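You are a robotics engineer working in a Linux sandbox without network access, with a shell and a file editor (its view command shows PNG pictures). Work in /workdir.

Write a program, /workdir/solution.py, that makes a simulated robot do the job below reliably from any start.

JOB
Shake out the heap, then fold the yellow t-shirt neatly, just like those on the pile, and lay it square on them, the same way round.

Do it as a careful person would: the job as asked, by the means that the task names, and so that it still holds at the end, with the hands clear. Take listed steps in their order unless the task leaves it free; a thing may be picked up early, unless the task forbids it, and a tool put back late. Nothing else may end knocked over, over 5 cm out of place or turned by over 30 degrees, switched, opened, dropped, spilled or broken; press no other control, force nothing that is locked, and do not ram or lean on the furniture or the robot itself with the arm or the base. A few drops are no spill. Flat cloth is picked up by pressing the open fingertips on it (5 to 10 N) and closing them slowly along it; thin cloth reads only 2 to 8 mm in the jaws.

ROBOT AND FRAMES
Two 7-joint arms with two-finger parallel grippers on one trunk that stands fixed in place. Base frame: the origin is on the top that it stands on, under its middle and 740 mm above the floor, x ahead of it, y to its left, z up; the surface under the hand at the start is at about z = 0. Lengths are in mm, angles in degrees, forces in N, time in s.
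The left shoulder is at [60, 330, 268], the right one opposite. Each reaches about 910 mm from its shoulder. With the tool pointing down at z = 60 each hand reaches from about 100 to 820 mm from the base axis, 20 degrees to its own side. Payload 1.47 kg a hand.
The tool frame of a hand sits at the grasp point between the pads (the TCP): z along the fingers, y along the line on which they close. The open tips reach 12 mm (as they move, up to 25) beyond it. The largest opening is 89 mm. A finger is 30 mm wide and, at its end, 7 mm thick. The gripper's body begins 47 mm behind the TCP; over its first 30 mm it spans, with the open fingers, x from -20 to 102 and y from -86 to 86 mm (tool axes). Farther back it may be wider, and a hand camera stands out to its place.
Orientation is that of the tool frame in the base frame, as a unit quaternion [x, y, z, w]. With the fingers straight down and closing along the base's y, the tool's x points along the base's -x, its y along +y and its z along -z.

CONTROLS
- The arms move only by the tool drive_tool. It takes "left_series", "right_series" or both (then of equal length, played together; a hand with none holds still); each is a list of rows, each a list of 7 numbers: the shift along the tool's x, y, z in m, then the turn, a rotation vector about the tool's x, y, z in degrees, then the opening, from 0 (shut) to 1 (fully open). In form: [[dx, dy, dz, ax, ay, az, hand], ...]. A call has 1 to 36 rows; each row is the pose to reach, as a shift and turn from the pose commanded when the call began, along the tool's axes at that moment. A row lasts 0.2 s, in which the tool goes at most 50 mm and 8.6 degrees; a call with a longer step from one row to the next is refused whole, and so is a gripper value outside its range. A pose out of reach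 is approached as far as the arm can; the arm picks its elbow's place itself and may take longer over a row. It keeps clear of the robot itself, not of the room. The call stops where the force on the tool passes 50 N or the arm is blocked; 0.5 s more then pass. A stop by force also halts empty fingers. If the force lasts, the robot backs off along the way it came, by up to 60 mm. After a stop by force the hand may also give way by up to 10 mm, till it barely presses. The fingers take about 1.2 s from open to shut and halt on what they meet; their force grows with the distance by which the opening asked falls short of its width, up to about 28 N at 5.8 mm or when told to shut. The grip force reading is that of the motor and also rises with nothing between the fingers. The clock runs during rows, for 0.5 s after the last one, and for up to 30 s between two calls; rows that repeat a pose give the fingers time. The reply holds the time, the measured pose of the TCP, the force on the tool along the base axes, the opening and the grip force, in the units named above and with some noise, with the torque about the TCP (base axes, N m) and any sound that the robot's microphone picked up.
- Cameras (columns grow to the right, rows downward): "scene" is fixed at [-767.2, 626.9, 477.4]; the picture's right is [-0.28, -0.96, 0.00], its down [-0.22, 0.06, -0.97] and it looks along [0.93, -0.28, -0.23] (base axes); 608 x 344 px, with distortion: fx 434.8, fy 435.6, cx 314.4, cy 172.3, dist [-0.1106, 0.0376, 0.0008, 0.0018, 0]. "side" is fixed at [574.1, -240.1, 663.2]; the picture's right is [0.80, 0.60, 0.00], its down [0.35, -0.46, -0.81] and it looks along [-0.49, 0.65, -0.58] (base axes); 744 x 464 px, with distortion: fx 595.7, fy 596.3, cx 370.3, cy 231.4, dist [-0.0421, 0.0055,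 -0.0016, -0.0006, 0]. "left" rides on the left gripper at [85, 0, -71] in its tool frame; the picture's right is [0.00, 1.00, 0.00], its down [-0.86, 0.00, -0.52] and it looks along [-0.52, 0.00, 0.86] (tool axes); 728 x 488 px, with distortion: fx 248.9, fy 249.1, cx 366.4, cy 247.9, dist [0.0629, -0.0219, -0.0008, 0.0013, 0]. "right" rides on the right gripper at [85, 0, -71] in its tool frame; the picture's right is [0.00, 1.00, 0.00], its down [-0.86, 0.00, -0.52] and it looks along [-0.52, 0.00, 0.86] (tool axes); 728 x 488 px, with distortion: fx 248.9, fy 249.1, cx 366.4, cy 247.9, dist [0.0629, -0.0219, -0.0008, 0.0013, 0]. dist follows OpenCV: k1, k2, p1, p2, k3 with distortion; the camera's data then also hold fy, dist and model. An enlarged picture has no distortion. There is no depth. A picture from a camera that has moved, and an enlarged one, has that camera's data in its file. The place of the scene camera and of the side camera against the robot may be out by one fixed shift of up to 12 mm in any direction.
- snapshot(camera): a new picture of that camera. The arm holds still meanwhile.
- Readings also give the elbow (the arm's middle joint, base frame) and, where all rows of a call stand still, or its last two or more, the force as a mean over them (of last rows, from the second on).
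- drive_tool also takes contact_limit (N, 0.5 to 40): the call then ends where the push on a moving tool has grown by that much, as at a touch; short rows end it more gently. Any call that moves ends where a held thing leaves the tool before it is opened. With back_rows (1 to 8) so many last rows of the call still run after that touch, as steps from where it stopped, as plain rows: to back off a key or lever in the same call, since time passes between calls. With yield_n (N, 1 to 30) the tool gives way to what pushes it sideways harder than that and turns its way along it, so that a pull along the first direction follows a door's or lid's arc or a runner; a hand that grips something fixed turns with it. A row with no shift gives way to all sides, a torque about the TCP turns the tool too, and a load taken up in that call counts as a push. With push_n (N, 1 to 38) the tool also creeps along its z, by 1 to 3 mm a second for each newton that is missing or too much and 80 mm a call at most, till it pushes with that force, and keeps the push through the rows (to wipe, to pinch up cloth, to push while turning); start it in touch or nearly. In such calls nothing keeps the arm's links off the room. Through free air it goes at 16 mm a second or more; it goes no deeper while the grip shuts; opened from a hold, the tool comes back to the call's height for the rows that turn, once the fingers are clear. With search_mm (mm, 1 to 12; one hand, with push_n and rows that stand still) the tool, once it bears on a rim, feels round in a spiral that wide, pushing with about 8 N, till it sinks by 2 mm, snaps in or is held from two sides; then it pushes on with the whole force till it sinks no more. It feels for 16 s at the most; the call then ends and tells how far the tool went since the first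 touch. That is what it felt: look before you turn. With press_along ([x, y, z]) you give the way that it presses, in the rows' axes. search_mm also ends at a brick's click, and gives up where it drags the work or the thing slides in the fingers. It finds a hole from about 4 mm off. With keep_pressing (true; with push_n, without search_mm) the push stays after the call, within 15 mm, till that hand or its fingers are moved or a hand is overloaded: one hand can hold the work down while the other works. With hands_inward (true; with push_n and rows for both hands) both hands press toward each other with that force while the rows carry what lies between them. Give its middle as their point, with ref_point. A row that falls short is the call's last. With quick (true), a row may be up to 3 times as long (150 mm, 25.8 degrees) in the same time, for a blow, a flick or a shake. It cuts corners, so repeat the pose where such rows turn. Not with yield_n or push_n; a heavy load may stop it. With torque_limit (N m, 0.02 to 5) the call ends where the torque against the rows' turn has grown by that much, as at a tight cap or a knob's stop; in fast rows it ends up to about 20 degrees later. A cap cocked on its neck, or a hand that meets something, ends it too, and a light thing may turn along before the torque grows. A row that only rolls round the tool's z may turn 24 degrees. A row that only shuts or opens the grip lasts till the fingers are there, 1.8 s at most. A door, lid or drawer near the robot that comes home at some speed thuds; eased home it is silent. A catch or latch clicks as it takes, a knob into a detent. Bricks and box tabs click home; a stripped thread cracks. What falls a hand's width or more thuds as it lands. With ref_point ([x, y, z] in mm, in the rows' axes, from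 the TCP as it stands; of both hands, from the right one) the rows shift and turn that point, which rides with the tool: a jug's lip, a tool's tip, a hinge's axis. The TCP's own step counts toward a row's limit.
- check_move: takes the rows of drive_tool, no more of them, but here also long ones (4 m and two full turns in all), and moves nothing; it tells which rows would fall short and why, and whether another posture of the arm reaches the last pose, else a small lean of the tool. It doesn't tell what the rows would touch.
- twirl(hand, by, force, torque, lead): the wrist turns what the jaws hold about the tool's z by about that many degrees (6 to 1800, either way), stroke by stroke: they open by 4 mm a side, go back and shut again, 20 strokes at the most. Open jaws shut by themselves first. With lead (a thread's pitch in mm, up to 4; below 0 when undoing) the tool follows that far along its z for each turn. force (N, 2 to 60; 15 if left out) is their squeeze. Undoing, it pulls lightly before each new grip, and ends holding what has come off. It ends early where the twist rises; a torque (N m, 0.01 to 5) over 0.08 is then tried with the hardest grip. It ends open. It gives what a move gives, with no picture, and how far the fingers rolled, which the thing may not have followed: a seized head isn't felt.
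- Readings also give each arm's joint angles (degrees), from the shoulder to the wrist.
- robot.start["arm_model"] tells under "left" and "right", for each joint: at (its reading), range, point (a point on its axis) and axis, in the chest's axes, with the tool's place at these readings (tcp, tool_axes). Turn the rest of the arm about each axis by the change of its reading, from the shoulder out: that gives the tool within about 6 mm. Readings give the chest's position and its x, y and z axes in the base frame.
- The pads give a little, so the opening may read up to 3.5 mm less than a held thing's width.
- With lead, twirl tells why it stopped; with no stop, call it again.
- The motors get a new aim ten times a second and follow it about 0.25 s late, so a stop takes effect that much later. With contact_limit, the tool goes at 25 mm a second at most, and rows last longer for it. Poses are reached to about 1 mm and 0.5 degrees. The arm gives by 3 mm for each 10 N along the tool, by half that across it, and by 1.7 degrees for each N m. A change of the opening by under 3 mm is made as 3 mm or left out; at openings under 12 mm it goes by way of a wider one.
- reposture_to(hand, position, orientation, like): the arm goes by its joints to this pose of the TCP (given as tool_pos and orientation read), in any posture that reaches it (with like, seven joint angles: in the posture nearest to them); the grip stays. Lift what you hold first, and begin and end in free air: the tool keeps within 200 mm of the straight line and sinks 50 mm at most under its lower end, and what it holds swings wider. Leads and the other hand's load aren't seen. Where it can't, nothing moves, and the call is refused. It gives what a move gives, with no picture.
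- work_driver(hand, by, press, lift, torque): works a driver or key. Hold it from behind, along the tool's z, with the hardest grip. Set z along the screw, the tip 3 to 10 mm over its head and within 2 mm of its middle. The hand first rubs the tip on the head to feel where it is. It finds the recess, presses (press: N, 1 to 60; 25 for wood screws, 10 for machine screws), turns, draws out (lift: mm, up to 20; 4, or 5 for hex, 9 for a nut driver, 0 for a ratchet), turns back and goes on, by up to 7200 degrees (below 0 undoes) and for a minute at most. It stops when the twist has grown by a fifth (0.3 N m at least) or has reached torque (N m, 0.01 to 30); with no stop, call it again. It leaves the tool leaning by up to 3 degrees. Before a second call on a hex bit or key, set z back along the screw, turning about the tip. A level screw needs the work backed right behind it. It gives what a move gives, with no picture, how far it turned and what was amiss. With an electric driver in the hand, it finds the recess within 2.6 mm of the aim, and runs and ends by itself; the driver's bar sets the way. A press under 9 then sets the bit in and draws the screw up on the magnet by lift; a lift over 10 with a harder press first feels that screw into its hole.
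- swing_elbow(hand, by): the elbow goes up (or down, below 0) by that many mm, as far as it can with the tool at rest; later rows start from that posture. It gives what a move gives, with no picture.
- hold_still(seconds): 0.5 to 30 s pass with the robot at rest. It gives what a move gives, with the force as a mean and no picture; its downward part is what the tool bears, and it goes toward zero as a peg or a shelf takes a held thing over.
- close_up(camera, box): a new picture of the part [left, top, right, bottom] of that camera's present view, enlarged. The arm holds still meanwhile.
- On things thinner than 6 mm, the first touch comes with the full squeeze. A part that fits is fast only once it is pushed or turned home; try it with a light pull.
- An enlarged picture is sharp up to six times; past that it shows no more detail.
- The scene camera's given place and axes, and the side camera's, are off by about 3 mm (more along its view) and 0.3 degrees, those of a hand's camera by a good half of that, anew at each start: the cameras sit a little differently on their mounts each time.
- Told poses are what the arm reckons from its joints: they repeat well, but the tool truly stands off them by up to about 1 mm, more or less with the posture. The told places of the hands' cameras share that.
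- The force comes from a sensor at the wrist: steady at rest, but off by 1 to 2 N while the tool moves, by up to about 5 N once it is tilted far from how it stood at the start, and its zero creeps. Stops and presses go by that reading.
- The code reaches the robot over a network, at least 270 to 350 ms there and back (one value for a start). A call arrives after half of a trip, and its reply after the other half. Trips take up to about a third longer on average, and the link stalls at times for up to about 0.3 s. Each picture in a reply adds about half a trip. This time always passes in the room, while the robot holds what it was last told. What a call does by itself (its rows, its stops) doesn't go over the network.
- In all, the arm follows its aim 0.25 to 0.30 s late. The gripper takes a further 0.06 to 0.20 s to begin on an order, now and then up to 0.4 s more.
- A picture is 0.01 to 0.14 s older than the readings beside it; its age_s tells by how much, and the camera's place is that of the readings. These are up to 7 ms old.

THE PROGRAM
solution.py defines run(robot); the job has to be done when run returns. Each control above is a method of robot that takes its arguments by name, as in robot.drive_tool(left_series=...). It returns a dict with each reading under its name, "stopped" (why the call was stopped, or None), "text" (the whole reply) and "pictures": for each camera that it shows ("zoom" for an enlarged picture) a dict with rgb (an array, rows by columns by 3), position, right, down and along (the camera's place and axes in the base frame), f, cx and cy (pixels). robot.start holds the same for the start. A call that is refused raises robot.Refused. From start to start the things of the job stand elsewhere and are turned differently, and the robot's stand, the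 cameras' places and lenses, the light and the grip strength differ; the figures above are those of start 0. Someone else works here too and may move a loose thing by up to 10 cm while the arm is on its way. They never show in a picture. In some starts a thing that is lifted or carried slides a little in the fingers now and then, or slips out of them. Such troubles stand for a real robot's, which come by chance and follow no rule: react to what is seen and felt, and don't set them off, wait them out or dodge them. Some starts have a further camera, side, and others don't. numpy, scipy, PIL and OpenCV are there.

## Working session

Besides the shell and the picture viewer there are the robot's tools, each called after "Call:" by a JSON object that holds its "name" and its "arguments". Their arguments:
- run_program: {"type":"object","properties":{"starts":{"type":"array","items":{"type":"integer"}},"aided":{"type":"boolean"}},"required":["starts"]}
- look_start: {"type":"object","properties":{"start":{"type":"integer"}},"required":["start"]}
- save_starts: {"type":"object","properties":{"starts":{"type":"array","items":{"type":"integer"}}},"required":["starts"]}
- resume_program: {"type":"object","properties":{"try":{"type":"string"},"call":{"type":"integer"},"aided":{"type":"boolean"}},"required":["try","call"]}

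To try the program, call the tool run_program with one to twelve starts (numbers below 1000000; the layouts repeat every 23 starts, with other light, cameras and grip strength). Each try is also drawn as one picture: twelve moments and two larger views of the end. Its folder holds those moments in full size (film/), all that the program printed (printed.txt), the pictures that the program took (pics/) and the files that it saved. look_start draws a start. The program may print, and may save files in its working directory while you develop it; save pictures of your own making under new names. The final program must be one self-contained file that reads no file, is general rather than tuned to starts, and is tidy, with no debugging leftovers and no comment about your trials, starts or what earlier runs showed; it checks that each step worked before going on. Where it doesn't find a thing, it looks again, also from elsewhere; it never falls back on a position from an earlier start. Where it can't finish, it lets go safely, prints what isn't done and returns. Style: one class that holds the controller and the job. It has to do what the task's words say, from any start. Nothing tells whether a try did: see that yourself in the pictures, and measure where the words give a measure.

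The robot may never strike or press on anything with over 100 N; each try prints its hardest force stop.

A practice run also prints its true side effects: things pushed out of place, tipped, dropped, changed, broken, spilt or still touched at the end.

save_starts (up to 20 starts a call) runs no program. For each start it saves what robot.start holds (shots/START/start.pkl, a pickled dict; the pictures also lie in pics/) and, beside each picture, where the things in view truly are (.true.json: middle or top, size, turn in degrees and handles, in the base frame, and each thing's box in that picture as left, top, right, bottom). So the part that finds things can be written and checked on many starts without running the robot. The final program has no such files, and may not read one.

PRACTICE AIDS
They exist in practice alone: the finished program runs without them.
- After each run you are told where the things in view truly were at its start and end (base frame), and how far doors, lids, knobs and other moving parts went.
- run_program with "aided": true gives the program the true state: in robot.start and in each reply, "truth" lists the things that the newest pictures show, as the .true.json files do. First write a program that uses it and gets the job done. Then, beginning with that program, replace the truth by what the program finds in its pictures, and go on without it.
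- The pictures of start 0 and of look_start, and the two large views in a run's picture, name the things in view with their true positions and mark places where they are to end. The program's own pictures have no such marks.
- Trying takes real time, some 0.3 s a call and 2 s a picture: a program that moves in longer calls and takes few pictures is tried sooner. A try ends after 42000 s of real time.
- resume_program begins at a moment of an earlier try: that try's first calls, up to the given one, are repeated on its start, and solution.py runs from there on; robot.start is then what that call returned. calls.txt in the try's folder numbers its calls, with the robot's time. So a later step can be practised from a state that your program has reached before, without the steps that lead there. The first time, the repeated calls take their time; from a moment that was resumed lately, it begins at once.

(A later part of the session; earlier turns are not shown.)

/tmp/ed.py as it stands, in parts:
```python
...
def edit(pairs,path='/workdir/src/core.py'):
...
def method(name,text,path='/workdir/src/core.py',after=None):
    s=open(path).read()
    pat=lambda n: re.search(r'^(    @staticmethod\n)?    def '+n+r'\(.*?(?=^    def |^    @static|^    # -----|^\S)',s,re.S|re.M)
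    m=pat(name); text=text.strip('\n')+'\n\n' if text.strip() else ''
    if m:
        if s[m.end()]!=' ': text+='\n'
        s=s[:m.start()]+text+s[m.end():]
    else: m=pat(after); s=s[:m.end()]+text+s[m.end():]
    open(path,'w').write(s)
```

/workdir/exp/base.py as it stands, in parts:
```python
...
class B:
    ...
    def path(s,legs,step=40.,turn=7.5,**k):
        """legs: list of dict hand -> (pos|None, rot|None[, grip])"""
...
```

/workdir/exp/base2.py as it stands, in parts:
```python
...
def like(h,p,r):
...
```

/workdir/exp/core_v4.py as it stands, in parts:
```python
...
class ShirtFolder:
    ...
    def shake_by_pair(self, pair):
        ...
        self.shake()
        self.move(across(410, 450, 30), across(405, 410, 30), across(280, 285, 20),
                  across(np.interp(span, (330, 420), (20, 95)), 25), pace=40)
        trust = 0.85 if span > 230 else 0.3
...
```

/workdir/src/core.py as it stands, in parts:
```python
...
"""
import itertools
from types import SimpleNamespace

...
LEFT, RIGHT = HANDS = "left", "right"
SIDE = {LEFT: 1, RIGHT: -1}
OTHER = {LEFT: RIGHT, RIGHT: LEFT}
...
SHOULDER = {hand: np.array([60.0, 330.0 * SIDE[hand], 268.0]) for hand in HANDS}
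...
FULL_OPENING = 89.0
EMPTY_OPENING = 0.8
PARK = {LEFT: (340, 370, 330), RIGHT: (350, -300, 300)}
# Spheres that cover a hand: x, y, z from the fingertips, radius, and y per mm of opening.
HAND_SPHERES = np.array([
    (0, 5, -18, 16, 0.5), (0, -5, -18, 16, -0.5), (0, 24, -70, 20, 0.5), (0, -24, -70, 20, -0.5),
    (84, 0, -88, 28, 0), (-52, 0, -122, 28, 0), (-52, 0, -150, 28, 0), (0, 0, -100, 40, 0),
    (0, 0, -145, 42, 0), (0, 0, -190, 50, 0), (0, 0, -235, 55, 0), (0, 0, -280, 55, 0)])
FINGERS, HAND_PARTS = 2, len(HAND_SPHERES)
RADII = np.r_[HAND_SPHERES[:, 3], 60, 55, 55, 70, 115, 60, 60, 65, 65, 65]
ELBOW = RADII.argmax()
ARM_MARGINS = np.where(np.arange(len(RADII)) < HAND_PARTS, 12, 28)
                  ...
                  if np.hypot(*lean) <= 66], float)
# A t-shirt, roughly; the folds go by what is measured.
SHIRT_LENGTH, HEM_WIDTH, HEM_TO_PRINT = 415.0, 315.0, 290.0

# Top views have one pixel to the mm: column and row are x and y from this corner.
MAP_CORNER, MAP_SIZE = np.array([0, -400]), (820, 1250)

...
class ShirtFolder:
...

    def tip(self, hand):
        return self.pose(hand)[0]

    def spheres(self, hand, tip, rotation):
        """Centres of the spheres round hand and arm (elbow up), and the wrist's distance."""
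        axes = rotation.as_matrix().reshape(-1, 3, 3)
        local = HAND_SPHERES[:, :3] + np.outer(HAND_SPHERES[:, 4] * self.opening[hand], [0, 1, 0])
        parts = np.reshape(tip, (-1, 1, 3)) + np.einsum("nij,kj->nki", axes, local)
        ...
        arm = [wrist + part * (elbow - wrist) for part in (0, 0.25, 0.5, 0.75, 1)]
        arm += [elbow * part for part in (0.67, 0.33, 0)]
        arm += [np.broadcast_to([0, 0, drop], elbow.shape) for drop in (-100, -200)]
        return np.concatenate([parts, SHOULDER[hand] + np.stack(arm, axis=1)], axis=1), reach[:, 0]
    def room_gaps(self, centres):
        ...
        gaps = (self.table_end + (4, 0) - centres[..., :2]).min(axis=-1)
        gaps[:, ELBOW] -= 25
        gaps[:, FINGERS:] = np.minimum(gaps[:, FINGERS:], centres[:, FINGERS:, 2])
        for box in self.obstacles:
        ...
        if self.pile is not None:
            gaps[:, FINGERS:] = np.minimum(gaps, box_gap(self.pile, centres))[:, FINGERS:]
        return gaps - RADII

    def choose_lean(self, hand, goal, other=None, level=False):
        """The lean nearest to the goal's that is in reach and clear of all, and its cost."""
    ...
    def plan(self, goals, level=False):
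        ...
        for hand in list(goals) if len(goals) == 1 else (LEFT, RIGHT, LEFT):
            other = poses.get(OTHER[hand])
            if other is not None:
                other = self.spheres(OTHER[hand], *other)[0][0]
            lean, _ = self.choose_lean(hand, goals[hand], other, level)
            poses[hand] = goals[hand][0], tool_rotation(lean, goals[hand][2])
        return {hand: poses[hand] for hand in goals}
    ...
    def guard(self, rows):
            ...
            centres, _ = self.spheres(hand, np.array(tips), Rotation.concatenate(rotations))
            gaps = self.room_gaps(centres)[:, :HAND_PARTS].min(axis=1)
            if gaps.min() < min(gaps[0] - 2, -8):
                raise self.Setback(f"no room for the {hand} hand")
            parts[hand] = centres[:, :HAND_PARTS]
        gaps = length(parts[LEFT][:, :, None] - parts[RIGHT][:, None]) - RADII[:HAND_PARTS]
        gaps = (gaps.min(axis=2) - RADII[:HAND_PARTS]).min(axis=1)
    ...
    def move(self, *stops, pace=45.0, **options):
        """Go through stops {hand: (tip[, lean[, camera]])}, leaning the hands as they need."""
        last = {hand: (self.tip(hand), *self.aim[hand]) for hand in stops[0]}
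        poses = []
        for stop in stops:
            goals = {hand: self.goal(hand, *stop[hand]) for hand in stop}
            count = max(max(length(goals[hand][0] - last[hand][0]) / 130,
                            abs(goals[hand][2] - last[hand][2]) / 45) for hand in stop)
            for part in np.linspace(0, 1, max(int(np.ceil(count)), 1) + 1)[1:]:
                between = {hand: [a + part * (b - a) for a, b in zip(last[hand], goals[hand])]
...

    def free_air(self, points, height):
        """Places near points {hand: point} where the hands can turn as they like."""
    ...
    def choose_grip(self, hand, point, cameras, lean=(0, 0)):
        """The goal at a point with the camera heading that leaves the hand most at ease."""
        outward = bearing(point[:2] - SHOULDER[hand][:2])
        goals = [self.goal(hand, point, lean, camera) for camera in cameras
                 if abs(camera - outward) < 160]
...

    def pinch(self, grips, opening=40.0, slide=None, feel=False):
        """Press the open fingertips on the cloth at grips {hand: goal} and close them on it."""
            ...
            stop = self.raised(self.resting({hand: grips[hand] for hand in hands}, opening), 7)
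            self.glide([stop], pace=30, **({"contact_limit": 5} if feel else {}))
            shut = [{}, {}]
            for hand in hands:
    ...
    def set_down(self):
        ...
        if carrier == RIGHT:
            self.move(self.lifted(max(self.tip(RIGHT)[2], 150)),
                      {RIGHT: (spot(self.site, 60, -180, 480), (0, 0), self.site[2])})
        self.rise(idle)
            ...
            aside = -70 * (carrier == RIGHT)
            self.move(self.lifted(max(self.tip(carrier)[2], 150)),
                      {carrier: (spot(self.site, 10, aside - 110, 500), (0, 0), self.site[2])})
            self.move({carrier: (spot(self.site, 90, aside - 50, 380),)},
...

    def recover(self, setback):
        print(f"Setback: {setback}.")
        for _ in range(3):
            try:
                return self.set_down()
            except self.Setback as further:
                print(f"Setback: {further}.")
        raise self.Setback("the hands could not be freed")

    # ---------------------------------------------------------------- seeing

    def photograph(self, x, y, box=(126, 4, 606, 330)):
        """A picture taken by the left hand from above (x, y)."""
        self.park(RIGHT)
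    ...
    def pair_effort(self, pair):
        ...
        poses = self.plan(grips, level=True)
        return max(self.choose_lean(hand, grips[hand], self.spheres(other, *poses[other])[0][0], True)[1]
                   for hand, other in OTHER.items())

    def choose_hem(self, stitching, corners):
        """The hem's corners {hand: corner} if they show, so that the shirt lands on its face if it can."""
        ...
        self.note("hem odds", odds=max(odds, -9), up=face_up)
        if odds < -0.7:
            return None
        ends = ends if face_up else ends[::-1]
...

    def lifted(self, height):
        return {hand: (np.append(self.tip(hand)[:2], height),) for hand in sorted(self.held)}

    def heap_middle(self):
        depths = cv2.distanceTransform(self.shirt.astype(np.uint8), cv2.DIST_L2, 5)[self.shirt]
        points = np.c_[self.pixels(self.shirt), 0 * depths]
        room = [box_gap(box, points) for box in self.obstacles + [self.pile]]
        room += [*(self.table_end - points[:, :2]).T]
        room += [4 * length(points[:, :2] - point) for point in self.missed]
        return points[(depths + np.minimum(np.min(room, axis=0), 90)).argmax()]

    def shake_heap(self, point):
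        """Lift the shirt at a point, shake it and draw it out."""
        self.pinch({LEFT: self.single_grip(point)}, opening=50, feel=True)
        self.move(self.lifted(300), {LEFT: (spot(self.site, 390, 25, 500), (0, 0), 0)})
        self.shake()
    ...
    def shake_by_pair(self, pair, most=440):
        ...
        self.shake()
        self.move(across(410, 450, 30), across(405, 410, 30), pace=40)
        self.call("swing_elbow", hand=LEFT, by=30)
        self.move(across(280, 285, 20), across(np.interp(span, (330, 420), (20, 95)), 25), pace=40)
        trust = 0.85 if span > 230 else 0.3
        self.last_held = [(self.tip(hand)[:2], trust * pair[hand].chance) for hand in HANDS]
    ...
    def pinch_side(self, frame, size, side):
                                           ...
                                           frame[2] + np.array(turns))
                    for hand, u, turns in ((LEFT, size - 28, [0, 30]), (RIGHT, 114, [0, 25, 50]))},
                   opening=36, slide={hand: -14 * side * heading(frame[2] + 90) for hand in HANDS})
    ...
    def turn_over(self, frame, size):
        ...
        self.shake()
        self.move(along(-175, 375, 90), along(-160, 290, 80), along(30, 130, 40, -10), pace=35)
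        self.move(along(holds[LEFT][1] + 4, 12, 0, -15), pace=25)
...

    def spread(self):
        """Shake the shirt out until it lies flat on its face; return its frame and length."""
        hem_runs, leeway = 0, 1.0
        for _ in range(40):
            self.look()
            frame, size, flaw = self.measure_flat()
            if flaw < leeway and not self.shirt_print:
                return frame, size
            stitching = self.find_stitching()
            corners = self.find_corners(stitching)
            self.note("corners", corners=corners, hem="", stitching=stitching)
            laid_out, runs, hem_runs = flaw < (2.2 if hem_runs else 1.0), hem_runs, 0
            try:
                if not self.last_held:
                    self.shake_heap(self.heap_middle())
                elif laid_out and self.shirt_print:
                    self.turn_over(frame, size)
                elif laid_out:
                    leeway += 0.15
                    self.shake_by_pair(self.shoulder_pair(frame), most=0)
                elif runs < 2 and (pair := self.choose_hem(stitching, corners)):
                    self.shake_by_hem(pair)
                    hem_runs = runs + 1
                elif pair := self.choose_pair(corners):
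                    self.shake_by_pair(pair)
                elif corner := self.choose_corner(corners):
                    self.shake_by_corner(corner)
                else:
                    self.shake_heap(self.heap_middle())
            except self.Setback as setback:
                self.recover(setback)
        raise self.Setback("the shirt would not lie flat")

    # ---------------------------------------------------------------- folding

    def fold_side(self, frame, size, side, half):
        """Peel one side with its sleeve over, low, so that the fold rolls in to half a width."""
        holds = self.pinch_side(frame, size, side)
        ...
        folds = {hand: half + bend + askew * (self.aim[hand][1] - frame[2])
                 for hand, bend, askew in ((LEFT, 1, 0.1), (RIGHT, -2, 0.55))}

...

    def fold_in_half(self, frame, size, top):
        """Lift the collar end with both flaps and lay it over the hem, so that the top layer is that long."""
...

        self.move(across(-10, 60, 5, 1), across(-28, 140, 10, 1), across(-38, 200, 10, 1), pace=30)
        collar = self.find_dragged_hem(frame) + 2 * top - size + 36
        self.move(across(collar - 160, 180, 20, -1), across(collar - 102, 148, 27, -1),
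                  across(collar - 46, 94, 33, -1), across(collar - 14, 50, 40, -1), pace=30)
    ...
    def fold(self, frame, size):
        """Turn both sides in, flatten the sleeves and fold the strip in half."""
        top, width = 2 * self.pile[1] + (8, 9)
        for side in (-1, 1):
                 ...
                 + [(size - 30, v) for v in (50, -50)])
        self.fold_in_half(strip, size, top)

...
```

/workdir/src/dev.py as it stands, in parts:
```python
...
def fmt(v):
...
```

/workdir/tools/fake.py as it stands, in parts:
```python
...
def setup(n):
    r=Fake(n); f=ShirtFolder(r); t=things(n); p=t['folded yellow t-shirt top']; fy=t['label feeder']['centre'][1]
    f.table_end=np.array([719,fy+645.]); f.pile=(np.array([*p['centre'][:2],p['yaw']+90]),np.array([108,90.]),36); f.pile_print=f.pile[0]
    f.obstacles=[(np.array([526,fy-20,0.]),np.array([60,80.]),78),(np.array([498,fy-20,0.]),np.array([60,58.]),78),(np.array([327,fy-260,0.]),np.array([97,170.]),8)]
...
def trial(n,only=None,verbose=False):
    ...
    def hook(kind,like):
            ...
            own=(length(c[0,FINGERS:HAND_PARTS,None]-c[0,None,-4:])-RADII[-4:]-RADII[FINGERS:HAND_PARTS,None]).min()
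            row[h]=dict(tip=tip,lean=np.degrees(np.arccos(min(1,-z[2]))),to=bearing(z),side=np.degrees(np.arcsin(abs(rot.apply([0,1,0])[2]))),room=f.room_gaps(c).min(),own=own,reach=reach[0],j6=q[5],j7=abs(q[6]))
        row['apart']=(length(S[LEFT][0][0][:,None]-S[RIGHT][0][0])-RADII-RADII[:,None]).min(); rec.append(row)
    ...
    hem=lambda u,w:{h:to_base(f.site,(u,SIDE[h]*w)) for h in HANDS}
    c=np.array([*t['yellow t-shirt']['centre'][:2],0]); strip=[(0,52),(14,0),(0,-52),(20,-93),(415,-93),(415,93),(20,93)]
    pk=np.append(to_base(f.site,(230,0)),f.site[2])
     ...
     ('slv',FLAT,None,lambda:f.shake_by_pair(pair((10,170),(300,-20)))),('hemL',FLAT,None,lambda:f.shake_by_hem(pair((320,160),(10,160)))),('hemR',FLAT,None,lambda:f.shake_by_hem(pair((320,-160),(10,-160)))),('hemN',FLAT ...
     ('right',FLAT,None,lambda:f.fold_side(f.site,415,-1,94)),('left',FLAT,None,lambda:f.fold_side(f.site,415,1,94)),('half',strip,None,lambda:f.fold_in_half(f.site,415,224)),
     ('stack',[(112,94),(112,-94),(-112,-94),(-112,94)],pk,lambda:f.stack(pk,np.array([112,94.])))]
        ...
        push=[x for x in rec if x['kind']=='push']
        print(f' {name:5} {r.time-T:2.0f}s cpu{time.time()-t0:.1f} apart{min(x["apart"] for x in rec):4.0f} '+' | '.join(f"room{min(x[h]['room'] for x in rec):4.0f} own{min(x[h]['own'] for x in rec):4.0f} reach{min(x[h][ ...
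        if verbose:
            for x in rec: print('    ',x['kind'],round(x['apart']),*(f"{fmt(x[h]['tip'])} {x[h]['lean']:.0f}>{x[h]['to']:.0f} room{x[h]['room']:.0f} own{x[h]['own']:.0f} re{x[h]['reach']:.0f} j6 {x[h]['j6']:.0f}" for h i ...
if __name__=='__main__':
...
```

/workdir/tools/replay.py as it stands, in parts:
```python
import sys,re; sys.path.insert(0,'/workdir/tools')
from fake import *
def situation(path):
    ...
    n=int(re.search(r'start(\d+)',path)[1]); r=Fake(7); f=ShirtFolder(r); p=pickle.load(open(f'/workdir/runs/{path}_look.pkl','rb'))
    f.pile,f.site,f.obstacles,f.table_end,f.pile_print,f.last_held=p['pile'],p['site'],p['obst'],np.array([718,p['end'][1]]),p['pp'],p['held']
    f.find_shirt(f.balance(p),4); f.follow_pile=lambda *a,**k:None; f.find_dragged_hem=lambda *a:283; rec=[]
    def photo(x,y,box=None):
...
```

View /workdir/viz/a.jpg

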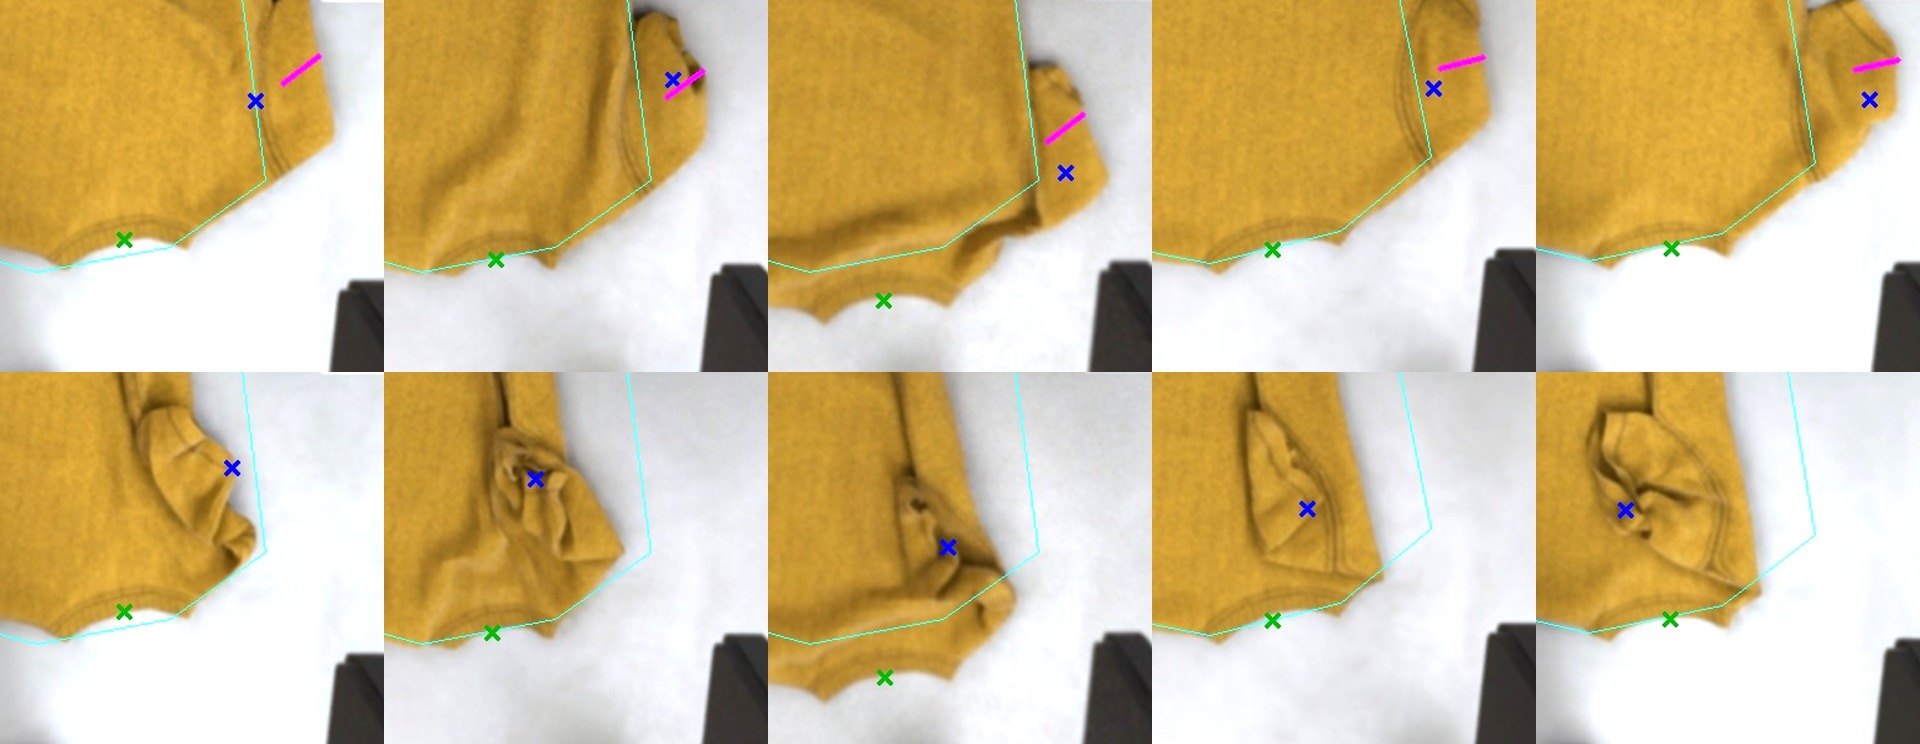

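```bash
cd /workdir; cat > /tmp/e.py <<'E'
import sys; sys.path.insert(0,'/workdir/tools')
from ed import *
edit([
("RADII = np.r_[HAND_SPHERES[:, 3], 60, 55, 55, 70, 115, 60, 60, 65, 65, 65]\nELBOW = RADII.argmax()",
 "RADII = np.r_[HAND_SPHERES[:, 3], 60, 55, 55, 70, 115, 115, 60, 60, 65, 65, 65]\nELBOW = HAND_PARTS + 5"),
("""        arm += [elbow * part for part in (0.67, 0.33, 0)]
""","""        # The arm picks its elbow's place itself, farthest out when the fingers tip inward.
        inward = -SIDE[hand] * np.cross(radial, along)[:, 2]
        stray = 12 + length(elbow[:, :2]) / 4 + 250 * np.maximum(inward - 0.4, 0)
        arm += [elbow + np.outer(stray, [0, SIDE[hand], 0])]
        arm += [elbow * part for part in (0.67, 0.33, 0)]
"""),
("""        gaps[:, ELBOW] -= 25
""",""),
("""            gaps[:, FINGERS:] = np.minimum(gaps, box_gap(self.pile, centres))[:, FINGERS:]
""","""            gaps = np.minimum(gaps, box_gap(self.pile, centres))
"""),
("""    def tip(self, hand):
        return self.pose(hand)[0]
""","""    def tip(self, hand):
        return self.pose(hand)[0]

    def lean(self, hand):
        along = self.pose(hand)[1].apply([0, 0, 1])
        return bearing((-along[2], length(along[:2]))) * heading(bearing(along))
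"""),
("""            gaps = self.room_gaps(centres)[:, :HAND_PARTS].min(axis=1)
            if gaps.min() < min(gaps[0] - 2, -8):
                raise self.Setback(f"no room for the {hand} hand")
""","""            gaps = self.room_gaps(centres)
            gaps = np.minimum(gaps[:, :HAND_PARTS].min(axis=1), gaps[:, ELBOW] + 20)
            if gaps.min() < min(gaps[0] - 2, -1):
                raise self.Setback(f"no room for the {hand} arm")
"""),
("""        last = {hand: (self.tip(hand), *self.aim[hand]) for hand in stops[0]}
""","""        last = {hand: (self.tip(hand), self.lean(hand), self.aim[hand][1]) for hand in stops[0]}
"""),
("""            count = max(max(length(goals[hand][0] - last[hand][0]) / 130,
                            abs(goals[hand][2] - last[hand][2]) / 45) for hand in stop)
""","""            count = max(length(np.atleast_1d(b - a)) / step for hand in stop
                        for a, b, step in zip(last[hand], goals[hand], (110, 12, 45)))
"""),
("""            self.glide([stop], pace=30, **({"contact_limit": 5} if feel else {}))
""","""            if self.glide([stop], pace=30, contact_limit=6) and not heaped:
                if any(self.tip(hand)[2] > stop[hand][0][2] + 18 for hand in hands):
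                    raise self.Setback("a hand met something on its way down")
"""),
("def pinch(self, grips, opening=40.0, slide=None, feel=False):","def pinch(self, grips, opening=40.0, slide=None, heaped=False):"),
("opening=50, feel=True)","opening=50, heaped=True)"),
("""        outward = bearing(point[:2] - SHOULDER[hand][:2])
        goals =""","""        for frame, half, height in self.obstacles + [self.pile]:
            place = to_frame(frame, point[:2])
            away = place - np.clip(place, -half, half)
            if height > point[2] + 20 and 0 < length(away) < FINGER_ROOM:
                point = spot(frame, *(place + away * (FINGER_ROOM / length(away) - 1)), point[2])
        outward = bearing(point[:2] - SHOULDER[hand][:2])
        goals ="""),
('''"""The goal at a point with the camera heading that leaves the hand most at ease."""''','''"""The goal at a point, or just clear of what stands there, with the easiest camera heading."""'''),
("EMPTY_OPENING = 0.8\n","EMPTY_OPENING = 0.8\nFINGER_ROOM = 44.0\n"),
("""        self.call("swing_elbow", hand=LEFT, by=30)
        self.move(across(280, 285, 20), across(np.interp(span, (330, 420), (20, 95)), 25), pace=40)
""","""        self.move(across(280, 285, 20), across(np.interp(span, (240, 400), (20, 95)), 25), pace=40)
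"""),
("""        self.move(across(410, 450, 30), across(405, 410, 30), pace=40)
        self.move(across(280, 285, 20), across""","""        self.move(across(410, 450, 30), across(405, 410, 30), across(280, 285, 20),
                  across"""),
("(RIGHT, 114, [0, 25, 50])","(RIGHT, 92, [0, 15, 30, 50])"),
("(RIGHT, -2, 0.55))","(RIGHT, -2, 0.3))"),
("along(-175, 375, 90), along(-160, 290, 80)","along(-178, 350, 90), along(-150, 290, 80)"),
("""        collar = self.find_dragged_hem(frame) + 2 * top - size + 36
""","""        collar = 2 * top + 36 - HEM_DRAG
"""),
("""        self.move(across(-10, 60, 5, 1), across(-28, 140, 10, 1), across(-38, 200, 10, 1), pace=30)
""","""        self.move(across(-10, 60, 5, 1), across(-28, 140, 10, 1), across(-38, 200, 10, 1), pace=30)
"""),
("def fold_in_half(self, frame, size, top):","def fold_in_half(self, frame, top):"),
("self.fold_in_half(strip, size, top)","self.fold_in_half(strip, top)"),
("2 * self.pile[1] + (8, 9)","2 * self.pile[1] + (13, 2)"),
("SHIRT_LENGTH, HEM_WIDTH, HEM_TO_PRINT = 415.0, 315.0, 290.0\n","SHIRT_LENGTH, HEM_WIDTH, HEM_TO_PRINT = 415.0, 315.0, 290.0\n# How far the hem is drawn along while the collar end is lifted for the last fold.\nHEM_DRAG = 152.0\n"),
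])
method('find_dragged_hem','')
method('choose_lean','''
    def lack(self, hand, tips, rotations, other, spare=0):
        """By how much poses miss their reach and their distance from the room and the robot."""
        centres, reach = self.spheres(hand, tips, rotations)
        own = length(centres[:, FINGERS:HAND_PARTS, None] - centres[:, None, -4:])
        own = (own - RADII[-4:]).min(axis=2) - RADII[FINGERS:HAND_PARTS]
        lack = np.maximum(spare + 8 - self.room_gaps(centres), 0).sum(axis=1)
        lack += np.maximum(spare + 10 - own, 0).sum(axis=1) / 2
        lack += 2 * np.maximum(reach - 628, 0) + np.maximum(185 - reach, 0)
        if other is not None:
            other = self.spheres(OTHER[hand], *other)[0][0]
            apart = length(centres[:, :-4, None] - other) - RADII - RADII[:-4, None] - spare
            lack += (np.maximum(ARM_MARGINS, ARM_MARGINS[:-4, None]) - apart).max(axis=(1, 2)).clip(0)
        return lack

    def choose_lean(self, hand, goal, other=None, level=False):
        """The lean nearest to the goal's that is in reach and clear of all, and its cost."""
        tip, wish, camera = goal
        leans = wish + LEANS
        cost = (length(LEANS) + 5 * np.maximum(length(leans) - 70, 0)
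                + 3 * self.lack(hand, tip, tool_rotation(leans, camera), other))
        if level:
            cost += 2 * np.abs(LEANS @ heading(camera + 90))
        best = cost.argmin()
        return leans[best], cost[best]
''')
edit([("""            other = poses.get(OTHER[hand])
            if other is not None:
                other = self.spheres(OTHER[hand], *other)[0][0]
            lean, _ = self.choose_lean(hand, goals[hand], other, level)
""","""            lean, _ = self.choose_lean(hand, goals[hand], poses.get(OTHER[hand]), level)
"""),
("""self.choose_lean(hand, grips[hand], self.spheres(other, *poses[other])[0][0], True)[1]
                   for hand, other in OTHER.items())""","""self.choose_lean(hand, grips[hand], poses[OTHER[hand]], True)[1] for hand in HANDS)""")])
method('free_air','''
    @staticmethod
    def out_front(hand, point, height):
        """A place at that height, as far ahead of the point as keeps the elbow from swinging wide."""
        x, y = point[:2] - SHOULDER[hand][:2]
        return np.append(SHOULDER[hand][:2] + (max(x, np.sqrt(max(280**2 - y**2, 0))), y), height)

    def free_air(self, points, height):
        """Places near points {hand: point} where the hands can turn as they like."""
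        shift = np.minimum(self.table_end - (190, 160) - np.max([*points.values()], axis=0)[:2], 0)
        return {hand: self.out_front(hand, point[:2] + shift, height) for hand, point in points.items()}

    def back_off(self, hand):
        """Shift a hand a little toward where it has the most room."""
        tip, rotation = self.pose(hand)
        shifts = np.array(list(itertools.product((0, 50, -50), (0, 50, -50), (50, 0))))
        lack = self.lack(hand, tip + shifts, Rotation.concatenate([rotation] * len(shifts)),
                         self.pose(OTHER[hand]), spare=40)
        self.nudge({hand: shifts[lack.argmin()]}, contact_limit=15)
''')
method('lifted','')
method('rise','''
    def lifted(self, height):
        return {hand: (self.out_front(hand, self.tip(hand), max(self.tip(hand)[2], height)),)
                for hand in sorted(self.held)}

    def rise(self, hands):
        """Take empty hands up and away from the walls, the right one first."""
        self.move({hand: (self.out_front(hand, self.tip(hand), min(self.tip(hand)[2] + 70, 500)),
                          self.lean(hand) / 2) for hand in hands})
        for hand in sorted(hands, reverse=True):
            self.opening[hand] = FULL_OPENING
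            self.move({hand: (self.free_air({hand: self.tip(hand)}, max(self.tip(hand)[2], 190))[hand],)})
            if hand == RIGHT:
                self.park(RIGHT)
''')
edit([("""            self.move(self.lifted(max(self.tip(RIGHT)[2], 150)),
                      {RIGHT""","""            self.move(self.lifted(150), {RIGHT"""),
("""            self.move(self.lifted(max(self.tip(carrier)[2], 150)),
                      {carrier""","""            self.move(self.lifted(150), {carrier""")])
method('recover','''
    def recover(self, setback):
        """Lay the shirt down and free the hands, backing off from whatever is in their way."""
        print(f"Setback: {setback}.")
        for hand in (RIGHT, LEFT) * 4:
            try:
                return self.set_down()
            except self.Setback as further:
                print(f"Setback: {further}.")
            with contextlib.suppress(self.Setback):
                self.back_off(hand)
        raise self.Setback("the hands could not be freed")
''')
edit([("import itertools\n","import contextlib\nimport itertools\n")])
method('spread','''
    def spread(self):
        """Shake the shirt out until it lies flat on its face; return its frame and length."""
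        last, leeway = None, 1.0
        for _ in range(40):
            self.look()
            frame, size, flaw = self.measure_flat()
            if flaw < (leeway if last == "hem" else 0.55 * leeway) and not self.shirt_print:
                return frame, size
            stitching = self.find_stitching()
            corners = self.find_corners(stitching)
            self.note("corners", corners=corners, hem="", stitching=stitching)
            laid_out = flaw < (3 if last in ("hem", "side") else 1.2)
            before, last = last, None
            try:
                if not self.last_held:
                    self.shake_heap(self.heap_middle())
                elif self.shirt_print and laid_out and flaw < 2.2:
                    self.turn_over(frame, size)
                    last = "side"
                elif (not (laid_out and before == "hem")
                      and (pair := self.choose_hem(stitching, corners, 3 if laid_out else -0.7))):
                    self.shake_by_hem(pair)
                    last = "hem"
                elif laid_out:
                    leeway += 0.15
                    self.shake_by_pair(self.shoulder_pair(frame), most=0)
                elif pair := self.choose_pair(corners):
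                    self.shake_by_pair(pair)
                elif corner := self.choose_corner(corners):
                    self.shake_by_corner(corner)
                else:
                    self.shake_heap(self.heap_middle())
            except self.Setback as setback:
                self.recover(setback)
        raise self.Setback("the shirt would not lie flat")
''')
edit([("def choose_hem(self, stitching, corners):","def choose_hem(self, stitching, corners, least):"),("        if odds < -0.7:\n","        if odds < least:\n")])
E
python3 /tmp/e.py; sed -i 's/f.fold_in_half(f.site,415,224)/f.fold_in_half(f.site,229)/; s/np.array(\[719,fy+645.\])/np.array([715,fy+642.])/; s/f.fold_side(f.site,415,-1,94)/f.fold_side(f.site,425,-1,91)/; s/f.fold_side(f.site,415,1,94)/f.fold_side(f.site,425,1,91)/; s/(20,-93),(415,-93),(415,93),(20,93)/(20,-90),(415,-90),(415,90),(20,90)/' tools/fake.py;  sed -i 's/np.array(\[718,/np.array([715,/' tools/replay.py; time python3 tools/fake.py 9,16,13,17 | cut -c1-200
```

```text
9 site [210,40,16] pile [325,374,7]
 heap  22s cpu0.5 apart 170 room   3 own 157 reach 208-622 lean 16 j6  22 j7  63 p  0/ 0 | room   3 own 192 reach 371-371 lean  0 j6  83 j7   6 p  0/ 0 
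 tip   23s cpu0.5 apart  97 room   3 own 299 reach 428-627 lean 16 j6  28 j7  71 p  0/ 0 | room   3 own 192 reach 371-371 lean  0 j6  83 j7   6 p  0/ 0 
 diag  26s cpu1.1 apart 139 room   3 own  76 reach 188-606 lean 15 j6  40 j7 138 p  0/ 0 | room   3 own 183 reach 264-627 lean 25 j6  24 j7  81 p  0/ 0 
 slv   29s cpu1.1 apart  14 room -12 own  86 reach 188-606 lean 25 j6  41 j7 142 p 25/ 3 | room   3 own 183 reach 264-628 lean 25 j6  28 j7 118 p  0/ 0 
 hemL  26s cpu1.1 apart  21 room  -8 own 168 reach 332-530 lean 39 j6  19 j7  88 p  0/ 0 | room   3 own 192 reach 371-599 lean 20 j6  37 j7  74 p  0/ 0 
 hemR  26s cpu1.1 apart  30 room  -8 own 140 reach 345-533 lean 39 j6  19 j7 142 p  5/ 1 | room   3 own 172 reach 241-599 lean 20 j6  22 j7  74 p  0/ 0 
 hemN  26s cpu1.1 apart  56 room  -8 own  89 reach 185-529 lean 36 j6  19 j7 139 p 22/ 1 | room   3 own 166 reach 228-599 lean 20 j6  22 j7  74 p  0/ 0 
 hem   25s cpu1.1 apart  46 room  -8 own 139 reach 345-529 lean 36 j6  19 j7 142 p  0/ 0 | room   3 own 192 reach 371-599 lean 20 j6  37 j7 119 p  5/ 2 
 turn  24s cpu1.0 apart  27 room   3 own 296 reach 375-625 lean 15 j6  25 j7  80 p  0/ 0 | room   3 own 159 reach 291-564 lean 15 j6  24 j7  60 p  0/ 0 
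 right 16s cpu0.9 apart  32 room   3 own 298 reach 399-569 lean 47 j6  -9 j7  80 p  7/ 0 | room   3 own 153 reach 289-531 lean 50 j6  24 j7  33 p  0/ 0 
 left  15s cpu0.8 apart  32 room   3 own 314 reach 419-598 lean 50 j6  34 j7  53 p  0/ 0 | room   3 own 192 reach 304-513 lean 50 j6 -19 j7  15 p  0/ 0 
 half  20s cpu1.0 apart  -0 room   3 own 114 reach 190-533 lean 43 j6  24 j7 143 p  4/ 2 | room   3 own 192 reach 260-622 lean 34 j6  18 j7 107 p  7/ 2 
 stack 46s cpu1.5 apart  42 room   2 own  72 reach 187-384 lean 15 j6  11 j7  35 p 15/15 | room   3 own 173 reach 280-612 lean 39 j6 -35 j7  61 p 39/14 
16 site [220,115,10] pile [297,431,3]
 heap  22s cpu0.5 apart 230 room   3 own 126 reach 199-628 lean 15 j6  27 j7  56 p  5/ 0 | room   3 own 192 reach 371-371 lean  0 j6  83 j7   6 p  0/ 0 
 tip   24s cpu0.5 apart 163 room   3 own 279 reach 402-627 lean 27 j6   3 j7  67 p  0/ 0 | room   3 own 192 reach 371-371 lean  0 j6  83 j7   6 p  0/ 0 
 diag  26s cpu1.1 apart  80 room   3 own  95 reach 185-620 lean 11 j6  40 j7 109 p  0/ 0 | room   3 own 192 reach 292-627 lean 27 j6  28 j7  72 p  0/ 0 
 slv   28s cpu1.1 apart  31 room   3 own  52 reach 183-620 lean 27 j6  41 j7 154 p 27/ 0 | room   3 own 192 reach 292-627 lean 27 j6  29 j7 109 p  0/ 0 
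 hemL  26s cpu1.1 apart  16 room   3 own 151 reach 346-524 lean 20 j6  21 j7 117 p  0/ 0 | room   3 own 192 reach 371-621 lean 21 j6  39 j7  66 p  0/ 0 
 hemR  26s cpu1.1 apart  32 room   3 own 151 reach 360-524 lean 20 j6  21 j7 132 p  5/ 1 | room   3 own 192 reach 289-621 lean 20 j6  24 j7  66 p  0/ 0 
 hemN  26s cpu1.2 apart  16 room   3 own  49 reach 183-523 lean 30 j6  21 j7 157 p 30/ 0 | room   3 own 192 reach 285-620 lean 20 j6  24 j7  66 p  0/ 0 
 hem   26s cpu1.1 apart  76 room   3 own 151 reach 360-523 lean 20 j6  21 j7 117 p  0/ 0 | room   3 own 192 reach 371-620 lean 20 j6  41 j7 156 p 10/ 2 
 turn  24s cpu1.0 apart  27 room   3 own 309 reach 421-622 lean 15 j6  32 j7  72 p  5/ 3 | room   3 own 192 reach 329-619 lean 25 j6  27 j7  64 p  0/ 0 
 right 16s cpu0.8 apart  11 room   3 own 345 reach 443-537 lean 45 j6  14 j7  72 p 11/10 | room   3 own 192 reach 325-618 lean 50 j6  27 j7  38 p  0/ 0 
 left  16s cpu0.8 apart  27 room   3 own 309 reach 434-542 lean 49 j6  37 j7  41 p  0/ 0 | room   3 own 192 reach 347-588 lean 50 j6 -24 j7  11 p  0/ 0 
 half  21s cpu1.0 apart  13 room   3 own  97 reach 176-530 lean 41 j6  34 j7 139 p 19/ 3 | room   3 own 192 reach 298-628 lean 34 j6  10 j7 119 p 25/ 1 
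 stack 46s cpu1.4 apart  37 room   2 own  60 reach 186-382 lean 20 j6  16 j7  38 p 15/15 | room   3 own 192 reach 332-622 lean 34 j6 -19 j7  70 p 34/14 
13 site [230,150,14] pile [251,484,-5]
 heap  21s cpu0.5 apart 256 room   3 own 161 reach 223-622 lean 15 j6  22 j7  51 p  0/ 0 | room   3 own 192 reach 371-371 lean  0 j6  83 j7   6 p  0/ 0 
 tip   23s cpu0.5 apart 194 room   3 own 266 reach 395-625 lean 25 j6   2 j7  62 p  0/ 0 | room   3 own 192 reach 371-371 lean  0 j6  83 j7   6 p  0/ 0 
 diag  26s cpu1.1 apart  64 room   3 own  91 reach 185-624 lean 14 j6  40 j7 100 p  0/ 0 | room   3 own 192 reach 339-628 lean 36 j6  31 j7  71 p  0/ 0 
 slv   28s cpu1.0 apart  22 room   3 own  58 reach 180-624 lean 29 j6  40 j7 150 p 29/ 3 | room   3 own 192 reach 339-628 lean 36 j6  31 j7 112 p  0/ 0 
 hemL  26s cpu1.1 apart  13 room   3 own 151 reach 343-521 lean 20 j6  20 j7 112 p  0/ 0 | room   3 own 192 reach 371-628 lean 20 j6  37 j7  68 p  0/ 0 
 hemR  26s cpu1.0 apart  30 room   3 own 151 reach 356-521 lean 20 j6  20 j7 131 p  5/ 1 | room   3 own 192 reach 333-628 lean 20 j6  27 j7  68 p  0/ 0 
 hemN  26s cpu1.1 apart  14 room   3 own  45 reach 180-521 lean 32 j6  20 j7 153 p 32/ 2 | room   3 own 192 reach 326-627 lean 20 j6  27 j7  68 p  0/ 0 
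 hem   26s cpu1.1 apart  82 room   3 own 150 reach 356-521 lean 20 j6  20 j7 111 p  0/ 0 | room   3 own 192 reach 371-628 lean 20 j6  42 j7 156 p 16/ 1 
 turn  24s cpu1.0 apart  28 room   3 own 312 reach 421-619 lean 21 j6  30 j7  70 p 10/ 7 | room   3 own 192 reach 365-626 lean 25 j6  30 j7  60 p  0/ 0 
 right 17s cpu0.9 apart  24 room   3 own 295 reach 407-516 lean 53 j6 -12 j7  39 p 30/ 7 | room   3 own 192 reach 361-624 lean 50 j6  30 j7  34 p  0/ 0 
 left  15s cpu0.8 apart  26 room   3 own 311 reach 436-515 lean 49 j6  37 j7  37 p  0/ 0 | room   3 own 192 reach 371-625 lean 50 j6 -17 j7   8 p  0/ 0 
 half  21s cpu1.1 apart   1 room   3 own  84 reach 181-531 lean 41 j6  39 j7 138 p 23/ 1 | room   3 own 192 reach 335-628 lean 28 j6   9 j7 116 p 25/ 2 
 stack  1s cpu0.2 apart  45 room   3 own 174 reach 260-382 lean 15 j6  37 j7  44 p -1/-1 | room   3 own 192 reach 371-501 lean 15 j6  40 j7  29 p -1/-1 !!no room for the right arm
17 site [220,260,10] pile [329,574,10]
 heap  21s cpu0.5 apart 344 room   3 own  75 reach 185-618 lean 15 j6  40 j7  37 p 15/ 0 | room   3 own 192 reach 371-371 lean  0 j6  83 j7   6 p  0/ 0 
 tip   24s cpu0.5 apart 305 room   3 own 230 reach 397-598 lean 27 j6   3 j7  56 p  0/ 0 | room   3 own 192 reach 371-371 lean  0 j6  83 j7   6 p  0/ 0 
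 diag  28s cpu1.2 apart  28 room   3 own 127 reach 184-626 lean 41 j6  32 j7 120 p  0/ 0 | room   3 own 192 reach 371-628 lean 42 j6  28 j7  61 p  0/ 0 
 slv   29s cpu1.0 apart  76 room  -0 own  71 reach 186-626 lean 32 j6  31 j7  93 p 18/15 | room   3 own 192 reach 371-628 lean 43 j6  31 j7  45 p 16/ 1 
 hemL  26s cpu1.2 apart  18 room   3 own 154 reach 362-526 lean 20 j6  22 j7  86 p  0/ 0 | room   3 own 192 reach 371-628 lean 32 j6  35 j7  58 p 15/ 9 
 hemR  26s cpu1.0 apart  33 room   3 own 154 reach 369-526 lean 20 j6  22 j7 116 p  5/ 1 | room   3 own 192 reach 371-627 lean 30 j6  33 j7  58 p  0/ 0 
 hemN  26s cpu1.1 apart  94 room   3 own  49 reach 184-527 lean 25 j6  22 j7  13 p 25/ 1 | room   3 own 192 reach 371-628 lean 30 j6  33 j7  57 p  0/ 0 
 hem   27s cpu1.2 apart  88 room   3 own 155 reach 369-527 lean 20 j6  22 j7  86 p  0/ 0 | room  -3 own 192 reach 371-628 lean 36 j6  36 j7  49 p 30/ 5 
 turn  25s cpu1.0 apart  29 room   3 own 325 reach 452-620 lean 15 j6  34 j7  57 p  5/ 3 | room   3 own 192 reach 371-629 lean 41 j6  21 j7  65 p  0/ 0 
 right 16s cpu0.8 apart  23 room   3 own 326 reach 435-485 lean 50 j6  25 j7  57 p 11/10 | room   3 own 192 reach 371-628 lean 38 j6  36 j7  34 p  0/ 0 
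 left  16s cpu0.8 apart  20 room   3 own 309 reach 435-483 lean 49 j6  39 j7  24 p  0/ 0 | room   3 own 192 reach 371-624 lean 50 j6 -13 j7  17 p 22/ 1 
 half  21s cpu1.0 apart  19 room   3 own  58 reach 181-552 lean 40 j6  44 j7  59 p 22/ 5 | room   3 own 192 reach 371-628 lean 28 j6  30 j7 127 p  7/ 2 
 stack 46s cpu1.5 apart  45 room   2 own 126 reach 189-433 lean 15 j6  25 j7  49 p 15/15 | room   2 own 192 reach 371-634 lean 69 j6 -10 j7  64 p 34/14 
real	0m54.609s
user	0m49.505s
sys	0m5.005s
```

```bash
cd /workdir; sed -i 's/room=f.room_gaps(c).min()/room=f.room_gaps(c)[0,FINGERS:HAND_PARTS].min(),elbow=f.room_gaps(c)[0,ELBOW]/' tools/fake.py; sed -i "s/own{min(x\[h\]\['own'\] for x in rec):4.0f} reach/el{min(x[h]['elbow'] for x in rec):4.0f} reach/; s/own{x\[h\]\['own'\]:.0f} re/el{x[h]['elbow']:.0f} re/" tools/fake.py; cat > /tmp/p.py <<'E'
import sys; sys.path.insert(0,"/workdir/tools")
from fake import *
g=ShirtFolder.guard
def guard(s,rows):
    try: g(s,rows)
    except s.Setback as e: print('   REFUSED',e,[fmt(r[0]) for r in rows[-1].values()])
ShirtFolder.guard=guard
trial(13,['stack'],True); trial(9,['half'],True)
E
python3 /tmp/p.py | cut -c1-150 | awk 'NR<32 || /half|REF/ || (NR>205 && NR<245)'
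```

```text
13 site [230,150,14] pile [251,484,-5]
   REFUSED no room for the right arm ['[398,285,15]', '[442,110,15]']
 stack 45s cpu1.3 apart  27 room   4 el 159 reach 187-382 lean 25 j6  18 j7  60 p 15/15 | room  -6 el 252 reach 371-627 lean 23 j6  18 j7  82 p 16/13 
     repo 301 [249,462,380] 12>-0 room82 el269 re382 j6 94 [350,-300,300] 0>-90 room257 el419 re371 j6 83
     repo 439 [398,285,190] 15>-76 room187 el159 re305 j6 57 [350,-300,300] 0>-90 room257 el419 re371 j6 83
     repo 45 [398,285,190] 15>-76 room187 el159 re305 j6 57 [442,110,190] 15>104 room137 el412 re501 j6 54
     row 84 [398,285,158] 15>-76 room164 el162 re287 j6 51 [442,110,158] 15>104 room111 el407 re491 j6 49
     row 84 [398,285,127] 15>-76 room134 el165 re272 j6 44 [442,110,127] 15>104 room79 el400 re483 j6 45
     row 84 [398,285,95] 15>-76 room104 el169 re260 j6 37 [442,110,95] 15>104 room48 el392 re476 j6 40
     row 83 [398,285,68] 15>-76 room80 el173 re253 j6 31 [442,110,68] 15>91 room23 el388 re462 j6 33
     row 82 [398,285,41] 15>-76 room58 el169 re248 j6 25 [442,110,42] 15>78 room1 el382 re449 j6 25
     row 82 [398,285,15] 15>-76 room39 el160 re246 j6 19 [442,110,15] 16>66 room-6 el374 re439 j6 18
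     push 128 [398,285,15] 15>-76 room56 el160 re246 j6 19 [442,110,15] 16>66 room7 el374 re439 j6 18
     push 88 [403,266,15] 15>-76 room56 el161 re250 j6 18 [437,129,15] 16>66 room24 el369 re450 j6 19
     row 88 [405,266,33] 15>-76 room74 el166 re253 j6 22 [439,130,34] 15>78 room25 el373 re461 j6 25
     row 88 [407,266,52] 15>-76 room93 el171 re257 j6 26 [440,130,52] 15>91 room32 el375 re474 j6 32
     row 89 [408,266,70] 15>-76 room111 el175 re262 j6 30 [442,131,70] 15>104 room44 el376 re488 j6 38
     row 88 [411,266,89] 15>-76 room128 el172 re269 j6 35 [444,132,89] 15>104 room60 el381 re492 j6 41
     row 88 [413,267,109] 15>-76 room144 el169 re278 j6 39 [447,133,109] 15>104 room77 el385 re498 j6 44
     row 88 [416,267,128] 15>-76 room160 el166 re288 j6 43 [449,134,128] 15>104 room95 el389 re504 j6 47
     row 87 [418,268,147] 15>-76 room178 el164 re298 j6 47 [451,134,147] 15>104 room113 el392 re511 j6 50
     row 87 [421,268,167] 15>-76 room194 el163 re310 j6 50 [454,135,167] 15>104 room132 el394 re518 j6 52
     row 87 [423,269,186] 15>-76 room192 el161 re322 j6 54 [456,136,186] 15>104 room148 el396 re526 j6 55
     row 86 [413,292,186] 15>-78 room201 el164 re317 j6 56 [443,159,186] 15>102 room158 el393 re531 j6 55
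     row 86 [404,315,186] 15>-79 room191 el168 re314 j6 58 [429,182,186] 15>101 room170 el390 re537 j6 55
     row 85 [394,338,186] 15>-81 room168 el173 re313 j6 60 [416,204,186] 15>99 room184 el385 re544 j6 54
     row 85 [384,361,186] 15>-82 room145 el179 re313 j6 62 [402,227,186] 15>98 room200 el379 re553 j6 55
     row 85 [375,385,186] 15>-84 room121 el184 re315 j6 64 [389,250,186] 15>96 room216 el372 re562 j6 55
     row 84 [365,408,186] 15>-86 room98 el189 re318 j6 66 [375,273,186] 15>94 room228 el363 re573 j6 56
     row 85 [355,431,186] 15>-87 room75 el193 re322 j6 67 [362,296,186] 15>93 room219 el353 re584 j6 57
     row 85 [345,454,186] 15>-89 room51 el196 re328 j6 69 [349,319,186] 15>91 room212 el341 re597 j6 58
 half  20s cpu0.9 apart  -0 room   7 el   5 reach 190-533 lean 43 j6  24 j7 143 p  4/ 2 | room   9 el 224 reach 260-622 lean 34 j6  18 j7 107 p  7/ 2 
```

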